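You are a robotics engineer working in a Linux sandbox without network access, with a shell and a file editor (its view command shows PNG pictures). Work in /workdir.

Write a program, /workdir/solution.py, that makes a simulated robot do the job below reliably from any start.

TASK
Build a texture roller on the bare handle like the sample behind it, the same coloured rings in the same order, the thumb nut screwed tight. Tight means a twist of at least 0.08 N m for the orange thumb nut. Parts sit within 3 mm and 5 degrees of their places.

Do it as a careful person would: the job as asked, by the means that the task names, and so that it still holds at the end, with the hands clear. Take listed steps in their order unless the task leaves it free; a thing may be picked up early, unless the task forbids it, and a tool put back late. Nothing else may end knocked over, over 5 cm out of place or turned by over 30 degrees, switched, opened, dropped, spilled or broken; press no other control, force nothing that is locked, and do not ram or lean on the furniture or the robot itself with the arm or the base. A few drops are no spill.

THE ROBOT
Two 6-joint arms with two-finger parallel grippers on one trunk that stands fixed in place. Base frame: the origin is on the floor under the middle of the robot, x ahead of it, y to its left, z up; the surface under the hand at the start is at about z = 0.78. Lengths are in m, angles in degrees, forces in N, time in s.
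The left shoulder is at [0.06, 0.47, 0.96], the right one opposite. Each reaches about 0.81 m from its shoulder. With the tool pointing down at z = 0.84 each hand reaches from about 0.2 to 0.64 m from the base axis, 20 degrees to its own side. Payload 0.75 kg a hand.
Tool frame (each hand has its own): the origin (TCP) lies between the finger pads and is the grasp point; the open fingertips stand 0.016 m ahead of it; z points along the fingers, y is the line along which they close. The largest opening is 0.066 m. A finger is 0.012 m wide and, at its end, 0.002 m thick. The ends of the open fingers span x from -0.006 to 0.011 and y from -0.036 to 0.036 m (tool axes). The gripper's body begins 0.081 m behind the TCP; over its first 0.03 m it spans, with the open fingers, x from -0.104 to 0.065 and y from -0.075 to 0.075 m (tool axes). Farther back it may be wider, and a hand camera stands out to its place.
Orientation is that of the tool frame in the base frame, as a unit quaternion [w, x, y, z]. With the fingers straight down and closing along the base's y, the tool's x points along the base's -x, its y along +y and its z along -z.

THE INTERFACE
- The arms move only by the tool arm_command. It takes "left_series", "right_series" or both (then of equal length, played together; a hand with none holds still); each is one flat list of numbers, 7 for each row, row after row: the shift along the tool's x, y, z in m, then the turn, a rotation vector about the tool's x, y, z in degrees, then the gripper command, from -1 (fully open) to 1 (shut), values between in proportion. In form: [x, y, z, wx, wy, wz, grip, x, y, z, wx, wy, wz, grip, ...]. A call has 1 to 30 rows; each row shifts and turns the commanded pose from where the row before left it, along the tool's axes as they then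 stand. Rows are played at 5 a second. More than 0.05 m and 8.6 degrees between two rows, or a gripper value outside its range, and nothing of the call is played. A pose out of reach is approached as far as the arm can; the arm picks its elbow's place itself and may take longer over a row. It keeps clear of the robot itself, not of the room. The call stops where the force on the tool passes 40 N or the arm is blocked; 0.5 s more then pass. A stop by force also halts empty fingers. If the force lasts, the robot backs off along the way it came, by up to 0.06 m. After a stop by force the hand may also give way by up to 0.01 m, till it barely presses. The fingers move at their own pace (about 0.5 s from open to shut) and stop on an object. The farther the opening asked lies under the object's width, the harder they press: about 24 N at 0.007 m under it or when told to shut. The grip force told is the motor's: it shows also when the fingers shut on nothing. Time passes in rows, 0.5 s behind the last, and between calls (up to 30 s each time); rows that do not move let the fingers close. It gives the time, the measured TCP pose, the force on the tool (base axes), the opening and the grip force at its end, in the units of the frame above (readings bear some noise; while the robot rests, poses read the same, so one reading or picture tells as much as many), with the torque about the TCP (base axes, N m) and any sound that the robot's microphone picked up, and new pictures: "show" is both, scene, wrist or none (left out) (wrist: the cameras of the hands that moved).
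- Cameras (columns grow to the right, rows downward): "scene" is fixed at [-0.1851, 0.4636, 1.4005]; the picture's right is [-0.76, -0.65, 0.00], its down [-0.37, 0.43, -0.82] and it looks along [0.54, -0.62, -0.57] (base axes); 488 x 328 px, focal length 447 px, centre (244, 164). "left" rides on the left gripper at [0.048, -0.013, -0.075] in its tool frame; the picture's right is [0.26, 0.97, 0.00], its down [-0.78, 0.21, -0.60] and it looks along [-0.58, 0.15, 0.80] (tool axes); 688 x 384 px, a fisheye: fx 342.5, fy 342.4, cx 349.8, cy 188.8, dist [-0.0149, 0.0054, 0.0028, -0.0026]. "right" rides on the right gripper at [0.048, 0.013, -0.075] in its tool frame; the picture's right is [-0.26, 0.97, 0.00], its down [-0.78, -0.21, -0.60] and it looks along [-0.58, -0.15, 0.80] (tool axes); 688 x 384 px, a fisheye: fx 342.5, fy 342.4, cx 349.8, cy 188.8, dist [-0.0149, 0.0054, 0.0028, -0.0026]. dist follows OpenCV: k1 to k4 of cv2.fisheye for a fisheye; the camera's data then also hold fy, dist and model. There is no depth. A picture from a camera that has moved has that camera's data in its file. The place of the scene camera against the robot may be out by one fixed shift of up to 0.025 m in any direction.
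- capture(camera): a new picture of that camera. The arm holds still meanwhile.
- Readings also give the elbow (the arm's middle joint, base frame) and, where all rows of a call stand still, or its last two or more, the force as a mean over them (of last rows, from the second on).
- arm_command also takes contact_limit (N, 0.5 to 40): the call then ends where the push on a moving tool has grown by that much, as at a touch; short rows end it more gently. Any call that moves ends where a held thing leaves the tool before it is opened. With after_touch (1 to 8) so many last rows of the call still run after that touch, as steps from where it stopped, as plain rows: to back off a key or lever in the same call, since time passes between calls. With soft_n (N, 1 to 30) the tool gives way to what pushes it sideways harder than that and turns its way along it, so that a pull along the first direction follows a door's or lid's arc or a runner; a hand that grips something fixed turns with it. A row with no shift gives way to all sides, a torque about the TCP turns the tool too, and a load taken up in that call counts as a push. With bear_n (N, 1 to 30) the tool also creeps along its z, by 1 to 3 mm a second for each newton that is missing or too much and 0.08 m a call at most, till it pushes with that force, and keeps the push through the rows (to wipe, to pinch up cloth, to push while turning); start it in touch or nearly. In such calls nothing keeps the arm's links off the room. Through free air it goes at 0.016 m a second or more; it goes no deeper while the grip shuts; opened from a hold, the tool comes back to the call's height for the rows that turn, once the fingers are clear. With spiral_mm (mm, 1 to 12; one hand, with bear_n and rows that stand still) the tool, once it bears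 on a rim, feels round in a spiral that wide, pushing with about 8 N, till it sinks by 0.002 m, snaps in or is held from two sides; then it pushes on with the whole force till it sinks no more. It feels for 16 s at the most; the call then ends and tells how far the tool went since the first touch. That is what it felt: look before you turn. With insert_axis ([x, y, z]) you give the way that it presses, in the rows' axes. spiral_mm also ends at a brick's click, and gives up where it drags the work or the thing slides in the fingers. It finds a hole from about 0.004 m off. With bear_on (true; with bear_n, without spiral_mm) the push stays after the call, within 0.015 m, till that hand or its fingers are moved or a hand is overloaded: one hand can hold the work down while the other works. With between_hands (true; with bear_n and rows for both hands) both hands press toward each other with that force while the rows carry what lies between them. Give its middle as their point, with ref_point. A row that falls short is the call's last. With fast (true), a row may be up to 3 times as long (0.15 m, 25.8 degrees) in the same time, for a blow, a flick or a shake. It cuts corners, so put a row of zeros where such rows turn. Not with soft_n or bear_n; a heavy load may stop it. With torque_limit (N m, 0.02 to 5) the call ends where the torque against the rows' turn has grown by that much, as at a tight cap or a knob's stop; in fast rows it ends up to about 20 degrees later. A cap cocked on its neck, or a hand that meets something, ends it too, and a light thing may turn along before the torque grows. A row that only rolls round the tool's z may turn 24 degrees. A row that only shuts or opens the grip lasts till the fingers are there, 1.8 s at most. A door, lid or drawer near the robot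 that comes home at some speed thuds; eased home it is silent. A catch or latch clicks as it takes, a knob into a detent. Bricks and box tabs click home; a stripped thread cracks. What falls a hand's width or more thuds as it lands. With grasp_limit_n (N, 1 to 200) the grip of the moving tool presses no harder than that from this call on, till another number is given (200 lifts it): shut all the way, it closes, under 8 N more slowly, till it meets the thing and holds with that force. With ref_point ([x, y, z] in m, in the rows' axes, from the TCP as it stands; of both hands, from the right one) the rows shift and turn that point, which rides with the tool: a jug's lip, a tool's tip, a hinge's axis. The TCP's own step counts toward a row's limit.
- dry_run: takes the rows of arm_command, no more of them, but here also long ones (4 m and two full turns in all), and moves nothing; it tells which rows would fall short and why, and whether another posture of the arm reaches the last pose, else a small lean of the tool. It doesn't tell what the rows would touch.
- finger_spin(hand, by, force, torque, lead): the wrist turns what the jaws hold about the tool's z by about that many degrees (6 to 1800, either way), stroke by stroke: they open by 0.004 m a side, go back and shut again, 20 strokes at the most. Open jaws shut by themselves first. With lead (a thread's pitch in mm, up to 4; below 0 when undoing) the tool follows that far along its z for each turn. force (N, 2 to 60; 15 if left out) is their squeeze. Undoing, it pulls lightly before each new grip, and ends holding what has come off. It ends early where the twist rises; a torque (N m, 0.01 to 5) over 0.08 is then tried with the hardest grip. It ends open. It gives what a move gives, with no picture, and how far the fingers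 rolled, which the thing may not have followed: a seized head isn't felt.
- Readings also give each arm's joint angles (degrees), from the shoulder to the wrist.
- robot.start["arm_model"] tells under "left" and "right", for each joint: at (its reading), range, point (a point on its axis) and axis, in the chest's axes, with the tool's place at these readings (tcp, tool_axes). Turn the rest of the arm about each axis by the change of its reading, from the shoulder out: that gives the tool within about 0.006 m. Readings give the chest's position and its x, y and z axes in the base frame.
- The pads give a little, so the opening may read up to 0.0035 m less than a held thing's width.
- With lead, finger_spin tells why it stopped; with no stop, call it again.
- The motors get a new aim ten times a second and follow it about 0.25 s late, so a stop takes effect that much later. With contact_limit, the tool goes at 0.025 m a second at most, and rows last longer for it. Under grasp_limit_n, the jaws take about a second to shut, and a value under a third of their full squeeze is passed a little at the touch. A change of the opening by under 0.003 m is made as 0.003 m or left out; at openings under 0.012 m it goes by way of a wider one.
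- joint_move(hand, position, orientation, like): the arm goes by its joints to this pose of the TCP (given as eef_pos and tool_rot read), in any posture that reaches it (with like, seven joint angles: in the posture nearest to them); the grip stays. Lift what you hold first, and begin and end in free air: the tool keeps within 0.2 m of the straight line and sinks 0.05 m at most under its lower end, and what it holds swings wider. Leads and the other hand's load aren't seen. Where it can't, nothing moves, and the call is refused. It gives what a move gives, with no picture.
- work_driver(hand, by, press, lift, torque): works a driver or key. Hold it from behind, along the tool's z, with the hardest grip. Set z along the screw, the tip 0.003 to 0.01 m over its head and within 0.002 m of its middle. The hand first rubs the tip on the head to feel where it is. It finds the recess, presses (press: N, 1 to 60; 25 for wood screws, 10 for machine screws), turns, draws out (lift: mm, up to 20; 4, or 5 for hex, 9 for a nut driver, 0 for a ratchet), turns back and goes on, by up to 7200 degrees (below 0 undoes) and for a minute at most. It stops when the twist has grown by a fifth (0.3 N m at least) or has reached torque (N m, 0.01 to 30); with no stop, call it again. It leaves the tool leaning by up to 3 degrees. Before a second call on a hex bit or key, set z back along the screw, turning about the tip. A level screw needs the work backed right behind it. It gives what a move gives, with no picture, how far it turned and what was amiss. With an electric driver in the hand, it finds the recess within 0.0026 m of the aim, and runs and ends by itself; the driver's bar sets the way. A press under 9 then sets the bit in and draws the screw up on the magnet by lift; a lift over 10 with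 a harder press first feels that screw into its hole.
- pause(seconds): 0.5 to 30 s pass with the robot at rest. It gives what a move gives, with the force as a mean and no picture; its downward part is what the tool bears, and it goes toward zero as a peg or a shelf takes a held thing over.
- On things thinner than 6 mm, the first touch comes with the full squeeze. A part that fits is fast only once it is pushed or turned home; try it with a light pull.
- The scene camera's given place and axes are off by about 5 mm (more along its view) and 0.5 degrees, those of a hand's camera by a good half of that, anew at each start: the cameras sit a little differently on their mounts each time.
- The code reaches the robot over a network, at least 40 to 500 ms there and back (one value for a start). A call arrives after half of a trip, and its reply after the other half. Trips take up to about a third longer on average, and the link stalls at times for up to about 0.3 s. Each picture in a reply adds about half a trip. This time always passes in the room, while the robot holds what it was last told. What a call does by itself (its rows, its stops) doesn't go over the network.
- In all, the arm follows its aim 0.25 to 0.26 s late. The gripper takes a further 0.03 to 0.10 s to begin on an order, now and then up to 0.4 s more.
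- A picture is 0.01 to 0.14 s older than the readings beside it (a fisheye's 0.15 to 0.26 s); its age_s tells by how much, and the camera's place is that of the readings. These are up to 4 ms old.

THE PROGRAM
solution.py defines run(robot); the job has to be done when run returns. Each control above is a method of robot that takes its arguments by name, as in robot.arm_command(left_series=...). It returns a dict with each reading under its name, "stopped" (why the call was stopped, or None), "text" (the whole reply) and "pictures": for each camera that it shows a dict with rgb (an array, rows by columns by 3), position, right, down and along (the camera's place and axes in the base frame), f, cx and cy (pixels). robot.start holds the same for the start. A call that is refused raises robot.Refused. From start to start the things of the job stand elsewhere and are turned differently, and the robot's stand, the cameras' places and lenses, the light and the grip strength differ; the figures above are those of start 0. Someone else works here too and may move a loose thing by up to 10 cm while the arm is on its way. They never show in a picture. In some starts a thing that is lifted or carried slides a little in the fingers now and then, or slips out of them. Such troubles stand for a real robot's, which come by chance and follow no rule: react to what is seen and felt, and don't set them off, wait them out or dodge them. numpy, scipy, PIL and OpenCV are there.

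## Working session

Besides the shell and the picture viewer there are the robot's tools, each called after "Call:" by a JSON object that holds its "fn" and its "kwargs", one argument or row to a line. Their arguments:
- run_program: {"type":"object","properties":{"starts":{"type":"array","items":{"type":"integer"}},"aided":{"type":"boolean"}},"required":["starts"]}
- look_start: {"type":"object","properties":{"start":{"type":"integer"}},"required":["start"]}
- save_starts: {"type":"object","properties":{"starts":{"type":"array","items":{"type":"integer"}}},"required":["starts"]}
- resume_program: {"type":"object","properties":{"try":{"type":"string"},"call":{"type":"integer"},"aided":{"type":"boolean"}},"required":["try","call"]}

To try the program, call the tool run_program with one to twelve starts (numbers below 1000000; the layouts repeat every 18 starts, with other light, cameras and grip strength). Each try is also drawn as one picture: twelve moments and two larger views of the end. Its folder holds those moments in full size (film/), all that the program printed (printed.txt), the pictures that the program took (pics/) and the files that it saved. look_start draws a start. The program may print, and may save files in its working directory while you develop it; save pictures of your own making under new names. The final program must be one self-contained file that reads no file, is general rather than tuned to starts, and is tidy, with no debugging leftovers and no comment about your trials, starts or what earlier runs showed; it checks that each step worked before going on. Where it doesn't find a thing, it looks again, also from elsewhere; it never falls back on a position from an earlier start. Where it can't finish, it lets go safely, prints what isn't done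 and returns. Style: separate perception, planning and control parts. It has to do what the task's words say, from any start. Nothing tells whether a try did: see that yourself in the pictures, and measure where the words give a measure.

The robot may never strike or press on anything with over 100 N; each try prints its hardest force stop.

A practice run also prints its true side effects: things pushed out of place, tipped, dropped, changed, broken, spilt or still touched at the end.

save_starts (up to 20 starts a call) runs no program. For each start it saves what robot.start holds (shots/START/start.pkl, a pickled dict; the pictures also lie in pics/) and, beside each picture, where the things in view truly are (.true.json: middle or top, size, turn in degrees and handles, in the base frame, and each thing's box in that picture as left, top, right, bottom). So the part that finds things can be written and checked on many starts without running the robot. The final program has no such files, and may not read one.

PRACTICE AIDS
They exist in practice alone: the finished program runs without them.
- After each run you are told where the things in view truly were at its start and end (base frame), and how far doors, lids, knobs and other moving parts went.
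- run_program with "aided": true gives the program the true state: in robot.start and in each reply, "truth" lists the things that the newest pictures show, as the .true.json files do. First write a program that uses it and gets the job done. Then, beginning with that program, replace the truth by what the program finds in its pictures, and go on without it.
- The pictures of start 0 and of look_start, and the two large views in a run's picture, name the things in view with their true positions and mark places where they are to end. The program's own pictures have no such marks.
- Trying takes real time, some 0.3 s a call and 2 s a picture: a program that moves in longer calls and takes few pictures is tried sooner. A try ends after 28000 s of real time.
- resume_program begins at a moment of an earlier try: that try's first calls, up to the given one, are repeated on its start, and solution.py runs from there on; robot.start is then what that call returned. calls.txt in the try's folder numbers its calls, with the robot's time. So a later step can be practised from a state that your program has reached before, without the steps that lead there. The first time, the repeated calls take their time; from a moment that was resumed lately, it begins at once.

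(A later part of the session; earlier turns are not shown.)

```bash
cd /workdir && cat src/7_*.py
```

```text
# ----------------------------------------------------------------------------
# The job
# ----------------------------------------------------------------------------

class Missing(Trouble):
    """Something has been looked for everywhere."""


class Job:
    SEARCH_SPOTS = np.array([(0, 170, 0), (-30, -20, 0), (-20, -290, 0), (70, -150, 0), (-90, -170, 0)]) * MM

    def __init__(self, robot):
        self.robot = robot
        self.eyes = Eyes(robot)
        self.routes = Routes(self.eyes)
        self.arms = {hand: Arm(robot, self.eyes, hand) for hand in HANDS}
        self.order = None
        self.to_do = ['read the sample', 'put on the core', 'put on the rings', 'put on the disc',
                      'put on the washer', 'put on the nut', 'tighten the nut']

    def run(self):
        try:
            self.survey()
            self.to_do.pop(0)
            for names in (['core'], self.order, ['disc'], ['washer'], ['nut']):
                for name in names:
                    self.mount(self.eyes.parts[name])
                self.to_do.pop(0)
            self.tighten(self.eyes.parts['nut'])
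            self.to_do.pop(0)
        except Trouble as trouble:
            print(f'Giving up, as {trouble}. Not done: {", ".join(self.to_do)}.')
        self.withdraw()

    # Getting about

    def travel(self, hand, goal):
        for other in HANDS:
            if other != hand:
                self.park(other)
        self.arms[hand].follow(self.routes.route(self.eyes.tools[hand], goal))

    def park(self, hand):
        arm, rest = self.arms[hand], self.routes.rest(hand)
        if np.linalg.norm((arm.tool.pose - rest)[:3, 3]) > 60 * MM:
            arm.follow(self.routes.route(arm.tool, rest))

    def visit(self, viewpoints):
        """Bring a camera to each of some viewpoints in turn, and give its hand."""
        for hand, T in viewpoints:
            try:
                self.travel(hand, T)
            except Trouble as trouble:
                print(f'Leaving out a view, as {trouble}.')
                continue
            self.arms[hand].open_to()
            yield hand

    def withdraw(self):
        """Set down what is still held, and take both hands away."""
        steps = [partial(self.set_aside, part) for part in self.eyes.parts.values() if part.held]
        for hand, arm in self.arms.items():
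            steps += [arm.open_to, partial(self.park, hand)]
        for step in steps:
            try:
                step()
            except Trouble as trouble:
                print(f'While withdrawing, {trouble}.')

    # Looking round

    def survey(self):
        """Find the fixture, learn the errors of both arms, read the sample, and see where the parts lie."""
        eyes = self.eyes
        self.find_fixture()
        for hand, spot in (('left', self.SEARCH_SPOTS[0]), ('right', self.SEARCH_SPOTS[2])):
            self.calibrate(hand)
            if self.order is None:
                self.read_sample(hand)
            for _ in islice(self.visit(self.routes.viewpoints([transform(eyes.board.pose, spot)], hands=[hand])), 1):
                eyes.take_stock(eyes.look(hand))
        if self.order is None:
            raise Missing('the colours of the sample cannot be read')
        for name, seat in [*SEATS.items(), *zip(self.order, RING_SEATS * MM)]:
            eyes.parts[name].seat = seat

    def find_fixture(self):
        eyes = self.eyes
        if any(map(eyes.find_fixture, [eyes.view(hand, self.robot.start) for hand in HANDS])):
            return
        targets = [(x, y, TABLE_HEIGHT) for y, x in product((0, 0.15, -0.15), (0.48, 0.4, 0.56))]
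        for hand in self.visit(self.routes.viewpoints(targets, sight=1.5 * Routes.DOWN_SIGHT)):
            if eyes.find_fixture(eyes.view(hand)):
                return
        raise Missing('the board with the sample is nowhere in sight')

    def calibrate(self, hand):
        eyes = self.eyes
        targets = transform(eyes.board.pose, np.array([(20, -20, 0), (0, -60, 0)]) * MM)
        for _ in self.visit(self.routes.viewpoints(targets, sight=1.15 * Routes.DOWN_SIGHT, hands=[hand])):
            view = eyes.view(hand)
            if eyes.recognise_fixture(view):
                eyes.take_stock(view)
                return
        raise Missing(f'the {hand} camera does not recognise the board')

    def read_sample(self, hand):
        """Read the sample's colours till two views agree."""
        eyes, readings = self.eyes, []
        middle = transform(eyes.sample.pose, eyes.sample.shape.middle)
        for _ in self.visit(self.routes.viewpoints([middle, middle + 25 * MM * UP], sight=Routes.SIDE_SIGHT, hands=[hand])):
            view = eyes.look(hand)
            order = eyes.read_rings(view, eyes.sample)
            eyes.take_stock(view)
            if order and order in readings:
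                self.order, eyes.sample.shape = order, sample_shape(order)
                return
            readings.append(order)

    def search(self, part):
        eyes = self.eyes
        spots = list(self.SEARCH_SPOTS)
        if part.last_place is not None:
            spots = sorted(spots + [part.last_place * [1, 1, 0]], key=lambda at: np.linalg.norm(at - part.last_place))
        for hand in self.visit(self.routes.viewpoints(transform(eyes.board.pose, spots))):
            if eyes.find(eyes.look(hand), part) and self.confirm(part):
                return
        raise Missing(f'the {part.name} is nowhere in sight')

    def confirm(self, part):
        """Whether a part that has just been found shows at the same place from another side."""
        before = part.within(self.eyes.board)[:3, 3]
        views = self.routes.viewpoints([part.pose[:3, 3]], yaws=(35, -35, 0))
        for hand in islice(self.visit(views), 1):
            if not self.eyes.watch(hand, part) or np.linalg.norm(part.within(self.eyes.board)[:3, 3] - before) > 8 * MM:
                self.eyes.lose(part)
        return part.known

    # Mounting a part

    def mount(self, part):
        """Bring a part home on the axle, from wherever it is and whatever happens to it on the way."""
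        misses = 0
        for _ in range(24):
            try:
                if not part.known:
                    self.search(part)
                elif not part.held:
                    misses = 0
                    self.pick(part)
                elif misses < 3:
                    misses += 1
                    self.deliver(part)
                else:
                    self.set_aside(part)
            except Missing:
                raise
            except Trouble as trouble:
                print(f'Trying again, as {trouble}.')
                self.check_grip(part)
            if self.is_home(part):
                return
        raise Trouble(f'the {part.name} does not go on')

    def is_home(self, part):
        if part.parent is not self.eyes.handle:
            return False
        return part.relative[2, 3] < part.seat + part.kind.thread + 1.8 * MM and lean(part.relative) < 6 * DEG

    def check_grip(self, part):
        """Forget a part that has left the fingers."""
        if part.held and not self.arms[part.parent.hand].holds(part.kind.width):
            self.eyes.lose(part)

    def pick(self, part):
        eyes, kind = self.eyes, part.kind
        hold = Handling(eyes, part).hold()
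        for _ in range(3):
            arm = self.arms[hold.hand]
            arm.open_to(kind.opening)
            hover = raised(part.pose @ hold.grip, 45 * MM)
            self.travel(hold.hand, hover)
            if not eyes.watch(hold.hand, part):
                raise Trouble(f'the {part.name} is no longer where it was')
            hold = Handling(eyes, part).hold(near=arm.tool)
            if hold.hand == arm.hand and self.is_above(arm.tool, part.pose @ hold.grip):
                break
        else:
            raise Trouble(f'the {part.name} looks different from each side')
        if self.is_home(part):
            return
        self.take(arm, part, part.pose @ hold.grip)

    @staticmethod
    def is_above(tool, goal):
        d = difference(goal, tool.pose)
        return np.hypot(*d[:2]) < 25 * MM and np.linalg.norm(d[3:]) < 25 * DEG

    def take(self, arm, part, goal):
        """Come down on a part from just above it, and grip it."""
        eyes, kind = self.eyes, part.kind
        clear = max(transform(part.pose, part.shape.points)[:, 2]) + 6 * MM - transform(goal, FINGERTIP)[2]
        arm.shift(raised(goal, clear + 6 * MM))
        before = part.pose[:3, 3]
        if not eyes.watch(arm.hand, part) or np.linalg.norm(part.pose[:3, 3] - before) > 6 * MM:
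            raise Trouble(f'the {part.name} has moved')
        goal = pose(part.pose[:3, 3] - before) @ goal
        arm.settle(raised(goal, clear), aside=2 * MM, above=np.inf, below=4 * MM)
        arm.shift(raised(goal, 4 * MM))
        arm.settle(goal, aside=1.3 * MM, above=0.7 * MM, below=3 * MM)
        arm.shut()
        if not arm.holds(kind.width):
            arm.open_to(kind.opening)
            raise Trouble(f'the fingers missed the {part.name}')
        local = part.within(arm.tool)
        local[1, 3] -= transform(local, UP * kind.waist)[1]
        part.put(arm.tool, local, eyes.IN_HAND)

    def deliver(self, part):
        """Carry a held part to the axle or to a free spot, and put it there."""
        placement = Handling(self.eyes, part).placement(part.parent.hand, inverse(part.relative))
        if placement is None:
            raise Trouble(f'the {part.name} sits badly in the fingers')
        if placement.base is self.eyes.handle:
            self.thread_on(part, placement.place)
        else:
            self.set_down(part, placement.place)

    def set_aside(self, part):
        handling, hand = Handling(self.eyes, part), part.parent.hand
        self.set_down(part, (handling.on_board(hand, inverse(part.relative)) or handling.as_it_hangs(hand)).place)

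    def set_down(self, part, place):
        eyes, arm = self.eyes, self.arms[part.parent.hand]

        def goal(height):
            return raised(Handling(eyes, part).off_floor(eyes.board.pose @ place @ inverse(part.relative)), height)

        self.travel(arm.hand, goal(25 * MM))
        eyes.watch(arm.hand, part)
        arm.shift(goal(6 * MM))
        try:
            arm.settle(goal(0), aside=3 * MM, above=0.8 * MM, below=np.inf)
        except Trouble:
            if part.within(eyes.board)[2, 3] > place[2, 3] + 8 * MM:
                raise
        x, y, _ = part.within(eyes.board)[:3, 3]
        arm.open_to(part.kind.opening)
        part.put(eyes.board, pose((x, y, place[2, 3]), place[:3, :3]), spread(2, 0.5, 0.5, 3))

    def thread_on(self, part, place):
        """Line a held part up over the axle, lower it till the axle guides it, and let it slide home."""
        eyes, arm, kind = self.eyes, self.arms[part.parent.hand], part.kind
        yaw, hover = heading(place), AXLE_TOP + Handling.HOVER

        def goal(height):
            now = heading(part.within(eyes.handle))
            keyed = kind.square and part.name != 'core'
            wanted = now + wrap(heading(eyes.parts['core'].relative) - now, np.pi / 2) if keyed else now
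            return eyes.handle.pose @ upright(0, 0, height, wanted) @ inverse(part.relative)

        def check():
            if not eyes.watch(arm.hand, part):
                raise Trouble(f'the {part.name} cannot be seen in the fingers')
            return part.within(eyes.handle)

        if np.hypot(*part.within(eyes.handle)[:2, 3]) > 6 * MM:
            self.travel(arm.hand, eyes.handle.pose @ upright(0, 0, hover + 14 * MM, yaw) @ inverse(part.relative))
            check()
            arm.shift(goal(hover + 4 * MM))
        for _ in range(3):
            arm.settle(goal(hover), part.relative[:3, 3], aside=0.8 * MM, above=1.5 * MM, below=4 * MM)
            now = check()
            if np.hypot(*now[:2, 3]) < 1.5 * MM and lean(now) < 3 * DEG:
                break
        arm.settle(goal(kind.let_go), part.relative[:3, 3], aside=1.0 * MM, above=0.5 * MM, below=np.inf)
        now = check()
        if np.hypot(*now[:2, 3]) > 3 * MM or now[2, 3] > kind.let_go + 2 * MM or lean(now) > 8 * DEG:
            raise Trouble(f'the {part.name} has not gone over the axle')
        arm.open_to(kind.opening)
        part.put(eyes.handle, upright(0, 0, part.seat + kind.thread, heading(now)), spread(0.5, 1, 1, 4))
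        arm.follow([[self.routes.eased(arm.tool, raised(arm.tool.pose, rise)) for rise in (15 * MM, 30 * MM)]])
        eyes.level_handle()
        for other in eyes.parts.values():
            if other.parent is eyes.handle:
                other.loosen(spread(0.2, 0.05, 0.1, 3 if other.kind.square else 0))
        eyes.watch(arm.hand, part)

    # The nut

    def tighten(self, nut):
        """Run the nut down stroke by stroke, then turn it home in small steps while feeling the twist."""
        eyes = self.eyes
        position = transform(nut.pose, UP * 19 * MM)
        arm = max(self.arms.values(), key=lambda each: each.tool.bend(hand_pose(position)))
        goal = self.routes.spinner(arm.tool, position)
        if goal is None:
            raise Trouble('no hand reaches the nut from straight above')
        arm.open_to(nut.kind.opening)
        self.travel(arm.hand, raised(goal, 30 * MM))
        self.watch_nut(arm, nut)
        arm.shift(raised(self.nut_grip(arm, nut, 0), 8 * MM))
        snug = False
        for _ in range(20):
            self.watch_nut(arm, nut)
            point = np.array([3.0 if snug else 0.5, 0, 0]) * MM
            arm.settle(self.nut_grip(arm, nut, point[0]), aside=0.7 * MM, above=1.5 * MM, below=4.5 * MM)
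            arm.shut()
            if not arm.holds(nut.kind.width):
                raise Trouble('the fingers missed the nut')
            if snug:
                tight = self.turn_home(arm, point)
                snug = False
            else:
                tight = False
                snug = bool(arm.roll(-2 * Routes.WOUND_BACK, 10 * DEG, torque_limit=0.06))
            arm.open_to(nut.kind.opening)
            if tight:
                self.watch_nut(arm, nut)
                if nut.relative[2, 3] > nut.seat + 1.8 * MM:
                    raise Trouble('the nut has jammed above its seat')
                return
            arm.roll(Routes.WOUND_BACK - arm.rolled, 20 * DEG)
        raise Trouble('the nut does not get tight')

    def watch_nut(self, arm, nut):
        self.eyes.level_handle()
        if not self.eyes.watch(arm.hand, nut) or not self.is_home(nut):
            raise Trouble('the nut has come off')

    def nut_grip(self, arm, nut, offset):
        """The tool upright over the nut at its present yaw, with the nut so far along its x."""
        position = transform(self.eyes.handle.pose, UP * (nut.relative[2, 3] + 19 * MM))
        return hand_pose(position, heading(arm.tool.pose) + np.pi) @ pose((-offset, 0, 0))

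    @staticmethod
    def turn_home(arm, point):
        """Turn on in small steps till the nut is at its stop. Returns whether it got there."""
        firm = 0
        for _ in range(36):
            arm.turn_about(point, 3 * DEG)
            firm = firm + 1 if arm.tool.twist > 0.12 else 0
            if arm.tool.twist > 0.23 or firm > 10:
                return True
        return False


def run(robot):
    Job(robot).run()
```

```bash
cd /workdir && cat src/1_*.py src/2_*.py
```

```text
"""Builds a texture roller like the sample: core, five rings, end disc, washer and thumb nut.

Perception fits models of the fixture and the parts to the wrist pictures, and learns each
arm's joint errors on the way. Planning chooses hands, grasps, hand-over spots and routes.
Control moves the arms by their readings. The job strings the steps together and checks each.
"""
from functools import cache, cached_property, partial
from itertools import islice, product
from typing import NamedTuple

import cv2
import numpy as np
from scipy.spatial.transform import Rotation

MM = 1e-3
DEG = np.pi / 180
HANDS = ('left', 'right')
UP = np.array([0.0, 0.0, 1.0])
DOWNWARD = np.diag([-1.0, 1.0, -1.0])


class Trouble(Exception):
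    """A step did not work."""


# ----------------------------------------------------------------------------
# Geometry
# ----------------------------------------------------------------------------

def skew(v):
    return np.array([[0, -v[2], v[1]], [v[2], 0, -v[0]], [-v[1], v[0], 0]])


def rotation(vector):
    return cv2.Rodrigues(np.array(vector, float))[0]


def rotation_vector(R):
    return Rotation.from_matrix(R).as_rotvec()


def pose(position=(0, 0, 0), R=None):
    T = np.eye(4)
    T[:3, 3] = position
    if R is not None:
        T[:3, :3] = R
    return T


def upright(x, y, z, yaw=0.0):
    return pose((x, y, z), rotation(UP * yaw))


def hand_pose(position, yaw=0.0, pitch=0.0):
    """The tool pointing down, turned about the vertical, then pitched about its closing line."""
    return pose(position, rotation(UP * yaw) @ DOWNWARD @ rotation((0, pitch, 0)))


def raised(T, height):
    return pose(T[:3, 3] + UP * height, T[:3, :3])


def step_pose(d):
    return pose(d[:3], rotation(d[3:]))


def inverse(T):
    return pose(-T[:3, :3].T @ T[:3, 3], T[:3, :3].T)


def transform(T, points):
    return np.asarray(points) @ T[:3, :3].T + T[:3, 3]


def difference(T, start):
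    """Shift and turn that lead from `start` to `T`, in the axes they are given in."""
    return np.r_[T[:3, 3] - start[:3, 3], rotation_vector(T[:3, :3] @ start[:3, :3].T)]


def displaced(T, d):
    return pose(T[:3, 3] + d[:3], rotation(d[3:]) @ T[:3, :3])


def unit(v):
    return v / (np.linalg.norm(v, axis=-1, keepdims=True) + 1e-12)


def nearest_rotation(M):
    u, _, v = np.linalg.svd(M)
    return u @ v


def heading(T):
    return np.arctan2(T[1, 0], T[0, 0])


def lean(T):
    """Angle between the vertical and the z axis of a pose, whichever way that points."""
    return np.arccos(min(abs(T[2, 2]), 1.0))


def wrap(angle, period=2 * np.pi):
    return (angle + period / 2) % period - period / 2


class Chain:
    """Kinematics of one arm, in the terms of its readings."""

    JOINTS = [0, 1, 3, 4, 5, 6]
    LEAST_BEND = 12 * DEG

    def __init__(self, start, hand):
        model = start['arm_model'][hand]
        chest = np.array(start['chest position'])
        self.hand = hand
        self.home = np.radians(model['at'])[self.JOINTS]
        self.limits = np.radians(model['range'])[self.JOINTS]
        self.points = np.array(model['point'])[self.JOINTS] + chest
        self.axes = unit(np.array(model['axis'])[self.JOINTS])
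        self.tool = pose(np.array(model['tcp']) + chest, nearest_rotation(np.array(model['tool_axes']).T))
        self.shoulder, elbow, wrist = self.points[[1, 2, 4]]
        self.wrist = transform(inverse(self.tool), wrist)
        self.length = np.linalg.norm(elbow - self.shoulder) + np.linalg.norm(wrist - elbow)
        self.roll_sense = np.sign(self.axes[5] @ self.tool[:3, 2])

    def forward(self, q):
        """Tool pose, and each joint's twist (velocity at the origin, then turn) as a column."""
        T = np.eye(4)
        axes, points = np.zeros((6, 3)), np.zeros((6, 3))
        for k, (axis, point, turn) in enumerate(zip(self.axes, self.points, q - self.home)):
            axes[k], points[k] = T[:3, :3] @ axis, transform(T, point)
            R = rotation(axis * turn)
            T = T @ pose(point - R @ point, R)
        return T @ self.tool, np.vstack([np.cross(points, axes).T, axes.T])

    def jacobian(self, q):
        T, twists = self.forward(q)
        return T, np.vstack([twists[:3] - skew(T[:3, 3]) @ twists[3:], twists[3:]])

    def bend(self, T):
        """How far the elbow is from straight with the tool at `T`."""
        return 2 * np.arccos(min(np.linalg.norm(transform(T, self.wrist) - self.shoulder) / self.length, 1.0))

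    def solve(self, T):
        """Joint angles that give the tool pose `T` with the elbow up, or None."""
        if self.bend(T) < self.LEAST_BEND:
            return None
        x, y, _ = transform(T, self.wrist) - self.shoulder
        q = np.array([np.arctan2(y, x) * self.axes[0, 2], 0.5, 1.0, 0.0, 1.5, 0.0])
        q[5] = self.roll_sense * heading(inverse(self.forward(q)[0]) @ T)
        for _ in range(40):
            reached, J = self.jacobian(q)
            error = difference(T, reached)
            if np.abs(error).max() < 1e-5:
                return wrap(q)
            step = np.linalg.solve(J.T @ J + 1e-6 * np.eye(6), J.T @ error)
            q = q + step / max(1.0, np.abs(step).max() / 0.4)
        return None

    def read_pose(self, reading):
        w, x, y, z = reading[self.hand + '_tool_rot']
        return pose(reading[self.hand + '_eef_pos'], Rotation.from_quat([x, y, z, w]).as_matrix())

    def read_joints(self, reading):
        """The joint readings, with their rounding refined by the tool pose read beside them."""
        q = np.radians(reading[self.hand + '_joint angles'])[self.JOINTS]
        T, J = self.jacobian(q)
        weight = 1 / np.array([1e-4] * 3 + [1.2e-3] * 3)
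        A = np.vstack([J * weight[:, None], np.eye(6) / 6e-4])
        b = np.r_[difference(self.read_pose(reading), T) * weight, np.zeros(6)]
        return q + np.linalg.lstsq(A, b, rcond=None)[0]


# ----------------------------------------------------------------------------
# Shapes of the things, each a few prisms along its own z (sizes in mm)
# ----------------------------------------------------------------------------

def circle(diameter, sides=48):
    angles = np.arange(sides) * 2 * np.pi / sides
    return diameter / 2 * np.c_[np.cos(angles), np.sin(angles)]


def rectangle(width, length):
    return np.array([[1, 1], [-1, 1], [-1, -1], [1, -1]]) * [width / 2, length / 2]


def rounded_bar(width, length, head_radius, tail_radius):
    corners = []
    for k, (sx, sy) in enumerate([(1, 1), (-1, 1), (-1, -1), (1, -1)]):
        radius = head_radius if sy > 0 else tail_radius
        angles = (k + np.linspace(0, 1, 6)) * np.pi / 2
        middle = [sx * (width / 2 - radius), sy * (length / 2 - radius)]
        corners.append(middle + radius * np.c_[np.cos(angles), np.sin(angles)])
    return np.vstack(corners)


def toothed(teeth, profile):
    """An outline that repeats a profile of (fraction of the pitch, radius)."""
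    fractions, radii = np.array(profile).T
    angles = (np.arange(teeth)[:, None] + fractions).ravel() * 2 * np.pi / teeth
    return np.tile(radii, teeth)[:, None] * np.c_[np.cos(angles), np.sin(angles)]


class Prism:
    """A solid with an optional hole. It gives points on its edges and tells what it hides."""

    GRID = 0.25 * MM

    def __init__(self, outline, bottom, top, hole=None, at=(0, 0), step=1.0, weight=1.0, walls=True, rim=True):
        self.outline = (outline + at) * MM
        self.hole = None if hole is None else (hole + at) * MM
        self.bottom, self.top = bottom * MM, top * MM
        self.step, self.weight, self.walls, self.rim = step * MM, weight, walls, rim
        self.low = np.r_[self.outline.min(0), self.bottom]
        self.high = np.r_[self.outline.max(0), self.top]
        self.solid = self._cross_section() if top - bottom > 1 else None

    def _cross_section(self):
        size = np.ceil((self.high - self.low)[:2] / self.GRID).astype(int) + 1
        section = np.zeros(size[::-1], np.uint8)
        for polygon, value in ((self.outline, 1), (self.hole, 0)):
            if polygon is not None:
                corners = np.round((polygon - self.low[:2]) / self.GRID * 16).astype(np.int32)
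                cv2.fillPoly(section, [corners], value, shift=4)
        return cv2.erode(section, np.ones((3, 3)), borderValue=0).astype(bool)

    def edges(self):
        """Rows of: point, direction, the normals of the two faces, and whether the crease shows."""
        rows = []
        for polygon in [self.outline] + ([] if self.hole is None else [self.hole[::-1]]):
            sides = np.roll(polygon, -1, 0) - polygon
            lengths = np.linalg.norm(sides, axis=1)
            along = np.c_[unit(sides), np.zeros(len(sides))]
            normals = np.cross(along, UP)
            ends = np.cumsum(lengths)
            count = int(ends[-1] / self.step)
            runs = (np.arange(count) + 0.5) * ends[-1] / count
            side = np.searchsorted(ends, runs)
            left = ends[side] - runs
            clear = (lengths[side] < 5 * MM) | (np.minimum(left, lengths[side] - left) > 0.6 * MM)
            side, left = side[clear], left[clear]
            points = polygon[side] + along[side, :2] * (lengths[side] - left)[:, None]
            ones = np.ones((len(side), 1))
            if self.rim:
                rows.append(np.c_[points, ones * self.top, along[side], normals[side], ones * UP, ones])
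            if self.solid is None or not self.walls:
                continue
            rows.append(np.c_[points, ones * self.bottom, along[side], normals[side], ones * -UP, ones])
            ones = np.ones((len(polygon), 1))
            for z in np.arange(self.bottom + self.step, self.top - 0.4 * self.step, self.step):
                rows.append(np.c_[polygon, ones * z, ones * UP, normals, np.roll(normals, 1, 0),
                                  ones * (len(polygon) == 4)])
        return np.vstack(rows)

    def skin(self):
        """Rows of: a point on the surface away from the edges, and its normal."""
        middle = (self.low + self.high)[:2] / 2
        ring = circle(2, 12) @ rotation(UP * 0.26)[:2, :2]
        reach = np.abs(self.outline - middle).max(0).min()
        inner = 0 if self.hole is None else np.linalg.norm(self.hole - middle, axis=1).max()
        ones = np.ones((len(ring), 1))
        face = middle + ring * (reach * 0.9 + inner) / 2
        wall = middle + ring * reach / (np.abs(ring).max(1, keepdims=True) if len(self.outline) == 4 else 1)
        rows = [np.c_[face, ones * self.top, ones * UP], np.c_[face, ones * self.bottom, ones * -UP]]
        for share in (0.35, 0.65) if self.top - self.bottom > 8 * MM else ():
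            rows.append(np.c_[wall, ones * (self.bottom + share * (self.top - self.bottom)), ring, 0 * ones])
        return np.vstack(rows)

    def hides(self, points, eye):
        """Which of the points, given in this prism's frame, it hides from the eye."""
        hidden = np.zeros(len(points), bool)
        if self.solid is None:
            return hidden
        rays = eye - points + 1e-12
        shrink = np.array([0, 0, 0.3 * MM])
        a, b = (self.low + shrink - points) / rays, (self.high - shrink - points) / rays
        enter, leave = np.maximum(np.minimum(a, b).max(1), 0), np.minimum(np.maximum(a, b).min(1), 1)
        met = np.nonzero(leave > enter)[0]
        t = enter[met, None] + (leave - enter)[met, None] * np.linspace(0.02, 0.98, 12)
        cells = np.round((points[met, None, :2] + t[..., None] * rays[met, None, :2] - self.low[:2]) / self.GRID)
        cells = np.clip(cells.astype(int), 0, np.array(self.solid.shape[::-1]) - 1)
        hidden[met] = self.solid[cells[..., 1], cells[..., 0]].any(1)
        return hidden

    def distances(self, points):
        """How near each of the points comes to the box or cylinder around this prism."""
        offsets, half = np.abs(points - (self.low + self.high) / 2), (self.high - self.low) / 2
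        if len(self.outline) > 24:
            offsets = np.c_[np.hypot(offsets[:, 0], offsets[:, 1]), np.zeros(len(points)), offsets[:, 2]]
        return np.linalg.norm(np.maximum(offsets - half, 0), axis=1)


class Shape:
    def __init__(self, prisms):
        self.prisms = prisms
        edges = [prism.edges() for prism in prisms]
        self.edges = np.vstack(edges)
        self.steps = np.concatenate([np.full(len(e), p.step) for e, p in zip(edges, prisms)])
        self.weights = np.concatenate([np.full(len(e), p.weight) for e, p in zip(edges, prisms)])
        self.ranks = np.random.default_rng(0).permutation(len(self.edges)) / len(self.edges)
        self.skin = np.vstack([prism.skin() for prism in prisms if prism.walls])
        low, high = np.min([p.low for p in prisms], 0), np.max([p.high for p in prisms], 0)
        self.middle, self.radius = (low + high) / 2, np.linalg.norm(high - low) / 2
        self.width, self.height = (high - low)[:2].max(), high[2]
        self.points = self.edges[self.ranks * len(self.edges) < 120, :3]

    def rested(self, R):
        """The pose in which it rests, turned by `R`, on the plane z = 0 with its middle over the origin."""
        x, y, _ = R @ self.middle
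        return pose((-x, -y, -(self.edges[:, :3] @ R[2]).min()), R)


def square_teeth(root, tip):
    return [(0, root), (0.08, tip), (0.29, tip), (0.5, tip), (0.58, root), (0.79, root)]


RING_OUTLINES = {
    'green': toothed(20, square_teeth(21.0, 23.0)),
    'yellow': toothed(12, square_teeth(20.5, 23.0)),
    'purple': toothed(8, square_teeth(20.5, 23.0)),
    'red': toothed(28, [(0, 23.0), (0.5, 21.0)]),
    'black': toothed(16, [(k / 8, 21.7 + 1.25 * np.cos(k * np.pi / 4)) for k in range(8)]),
    'blue': toothed(8, [(k / 8, 20.6 + 2.4 * abs(np.cos(k * np.pi / 8))) for k in range(8)]),
}
RING_SEATS = 22.9 + 12.06 * np.arange(5)
BOARD_SIZE, BOARD_THICKNESS = (240, 540), 9
AXLE_SPOT, SAMPLE_SPOT, LABEL_SPOT, LABEL_SIZE = (-50, 40), (78, 40), (41.9, -45.3), (26.3, 90.4)
PEDESTALS, PEDESTAL_HEIGHT = {'disc': ((50, -232), 20), 'washer': ((-45, -168), 14)}, 8
AXLE_TOP, ROLLER_TOP, TABLE_HEIGHT = 102 * MM, 106 * MM, 0.78
SEATS = {'core': 18.5 * MM, 'disc': 83.4 * MM, 'washer': 88.5 * MM, 'nut': 92.3 * MM}
BASE_FRONT, BASE_TOP = 0.18, 0.86


def ring_shapes(colour):
    """A ring as it looks with either face up."""
    outline = RING_OUTLINES[colour]
    return [Shape([Prism(face, 0, 12, rectangle(16.6, 16.6), step=0.8)])
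            for face in (outline, outline[::-1] * [1, -1])]


def bar_prism(x=0.0, y=0.0):
    return Prism(rounded_bar(27.8, 164.5, 7, 13), 0, 13.2, at=(x, y - 67.7), step=2, weight=0.3)


def nut_prisms(bottom=0.0):
    """The fluted body, chamfered into a smooth cap."""
    return [Prism(circle(25.1), bottom, bottom + 12.5, step=0.8, rim=False),
            Prism(circle(24.4), bottom + 12.5, bottom + 13.8, step=0.8, walls=False)]


def sample_shape(order):
    """The sample roller above its handle; plain rings stand in while their order is unread."""
    rings = [Prism(RING_OUTLINES[colour], seat, seat + 12, step=0.8) for colour, seat in zip(order, RING_SEATS)]
    return Shape((rings or [Prism(circle(44.5), 23, 83.3)]) + [Prism(circle(36), 83.5, 88.5), *nut_prisms(92)])


def handle_shape():
    return Shape([bar_prism(), Prism(circle(14), 13.2, 18.3), Prism(circle(8), 18.3, 92, weight=0.5),
                  Prism(circle(5.9), 92, 101, step=0.6)])


def label_shape():
    return Shape([Prism(rectangle(*LABEL_SIZE), 0, 0.3, at=LABEL_SPOT)])


def board_shape():
    cleats = []
    for x, y in (AXLE_SPOT, SAMPLE_SPOT):
        cleats += [(rectangle(7.5, 16), (x + side, y + along)) for side in (-18, 18) for along in (-30, -129)]
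        cleats += [(rectangle(16, 8), (x, y + along)) for along in (18.9, -154.4)]
    prisms = [Prism(outline, 0, 9.6, at=at, step=1.5, weight=0.5) for outline, at in cleats]
    prisms += [Prism(circle(width), 0, PEDESTAL_HEIGHT, at=at, weight=0.1) for at, width in PEDESTALS.values()]
    return Shape(prisms + [bar_prism(*SAMPLE_SPOT), Prism(rectangle(*BOARD_SIZE), -0.1, 0, step=4, weight=0.3)])


def floor_height(points, margin=0.0):
    """Height of the board or the table under points of the board's frame."""
    on_board = (np.abs(points[..., :2]) < np.array(BOARD_SIZE) / 2 * MM + margin).all(-1)
    return np.where(on_board, 0.0, -BOARD_THICKNESS * MM)


class Kind(NamedTuple):
    """What is known of a kind of loose part."""
    shapes: list
    colour: str       # None for bare steel, which mirrors what is around it
    crispness: float  # the share of its outline that usually shows as an edge
    square: bool      # whether it has a square hole or shaft, so that its yaw matters
    lying: float      # angle of its axis from the vertical when it has toppled, or None
    width: float      # between the fingers
    waist: float      # height of the place where it is gripped
    bite: float       # how far the fingertips go beyond that place
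    let_go: float     # height on the axle from which it slides home by itself
    thread: float = 0.0   # the last part of its way, which it has to be screwed

    @property
    def opening(self):
        return self.width + 18 * MM


KINDS = {colour: Kind(ring_shapes(colour), colour, 0.5, True, 90 * DEG, 46 * MM, 6 * MM, 2.5 * MM, 75 * MM)
         for colour in RING_OUTLINES}
KINDS.update(
    core=Kind([Shape([Prism(circle(36), 0, 4.1, rectangle(8.6, 8.6)),
                      Prism(rectangle(16, 16), 4.1, 61.2),
                      Prism(rectangle(12, 12), 61.2, 65, rectangle(8.6, 8.6), walls=False)])],
              'white', 0.75, True, 100 * DEG, 16 * MM, 48 * MM, 3 * MM, 95 * MM),
    disc=Kind([Shape([Prism(circle(36), 0, 4.9, circle(8.2), step=0.8)])],
              'white', 0.85, False, None, 36 * MM, 2.5 * MM, 3.5 * MM, 95 * MM),
    washer=Kind([Shape([Prism(circle(19.6), 0, 3, circle(8.6), step=0.6)])],
                None, 0.8, False, None, 19.6 * MM, 1.5 * MM, 3.5 * MM, 95 * MM),
    nut=Kind([Shape(nut_prisms())], 'orange', 0.8, False, 90 * DEG, 26 * MM, 6.8 * MM, 3 * MM, 98.3 * MM, 6 * MM))

# The middle of the fingertips' edges in the tool frame.
FINGERTIP = np.array([3.5, 0, 16]) * MM
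# One finger as (tool x, distance from the plane of its tip, tool z): straight edges, and convex pieces.
FINGER_EDGES = np.array([[(7.3, 0, 16), (-0.4, 0, 16)], [(-1.9, 0.1, 14), (-13.9, 3.4, -20)],
                         [(9.1, 3.1, 13.5), (13.45, 12.25, -8)]]) * MM
FINGER_PIECES = [np.array(piece) * MM for piece in (
    [(8.6, 0, 16), (-1.7, 0, 16), (8.6, 2, 16), (-1.7, 2, 16), (-24, 6.2, -48), (21, 28, -45), (19, 6, -45)],
    [(21 + x, u, z - 51) for x, z in circle(16.5, 8) for u in (6.7, 25.2)],
    [(19, 6.7, -55), (19, 25.2, -55), (19, 6.7, -71), (19, 30, -71), (-24, 6.2, -48), (-24, 6.2, -71)])]


def finger_points(points, side, opening):
    return (points + [0, opening / 2, 0]) * [1, side, 1]


@cache
def gripper_points(opening):
    """Points on the fingers, and points on the body, the camera and the wrist, in the tool frame."""
    tips, roots = FINGER_PIECES[0][:4], FINGER_PIECES[0][4:]
    finger = [tip + share * (root - tip) for tip, root, share in product(tips, roots, (0, 0.08, 0.17, 0.3, 0.5, 0.75))]
    finger = np.vstack([finger] + FINGER_PIECES[1:])
    body = list(product(np.linspace(-104, 65, 10), np.linspace(-75, 75, 9), (-81, -111)))
    body += product((30, 55, 80), (-30, 0, 30), (-60, -95))
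    body += [(x, y, z) for (x, y), z in product(circle(110, 12), (-150, -190, -230))]
    return np.vstack([finger_points(finger, side, opening) for side in (-1, 1)]), np.array(body) * MM
```

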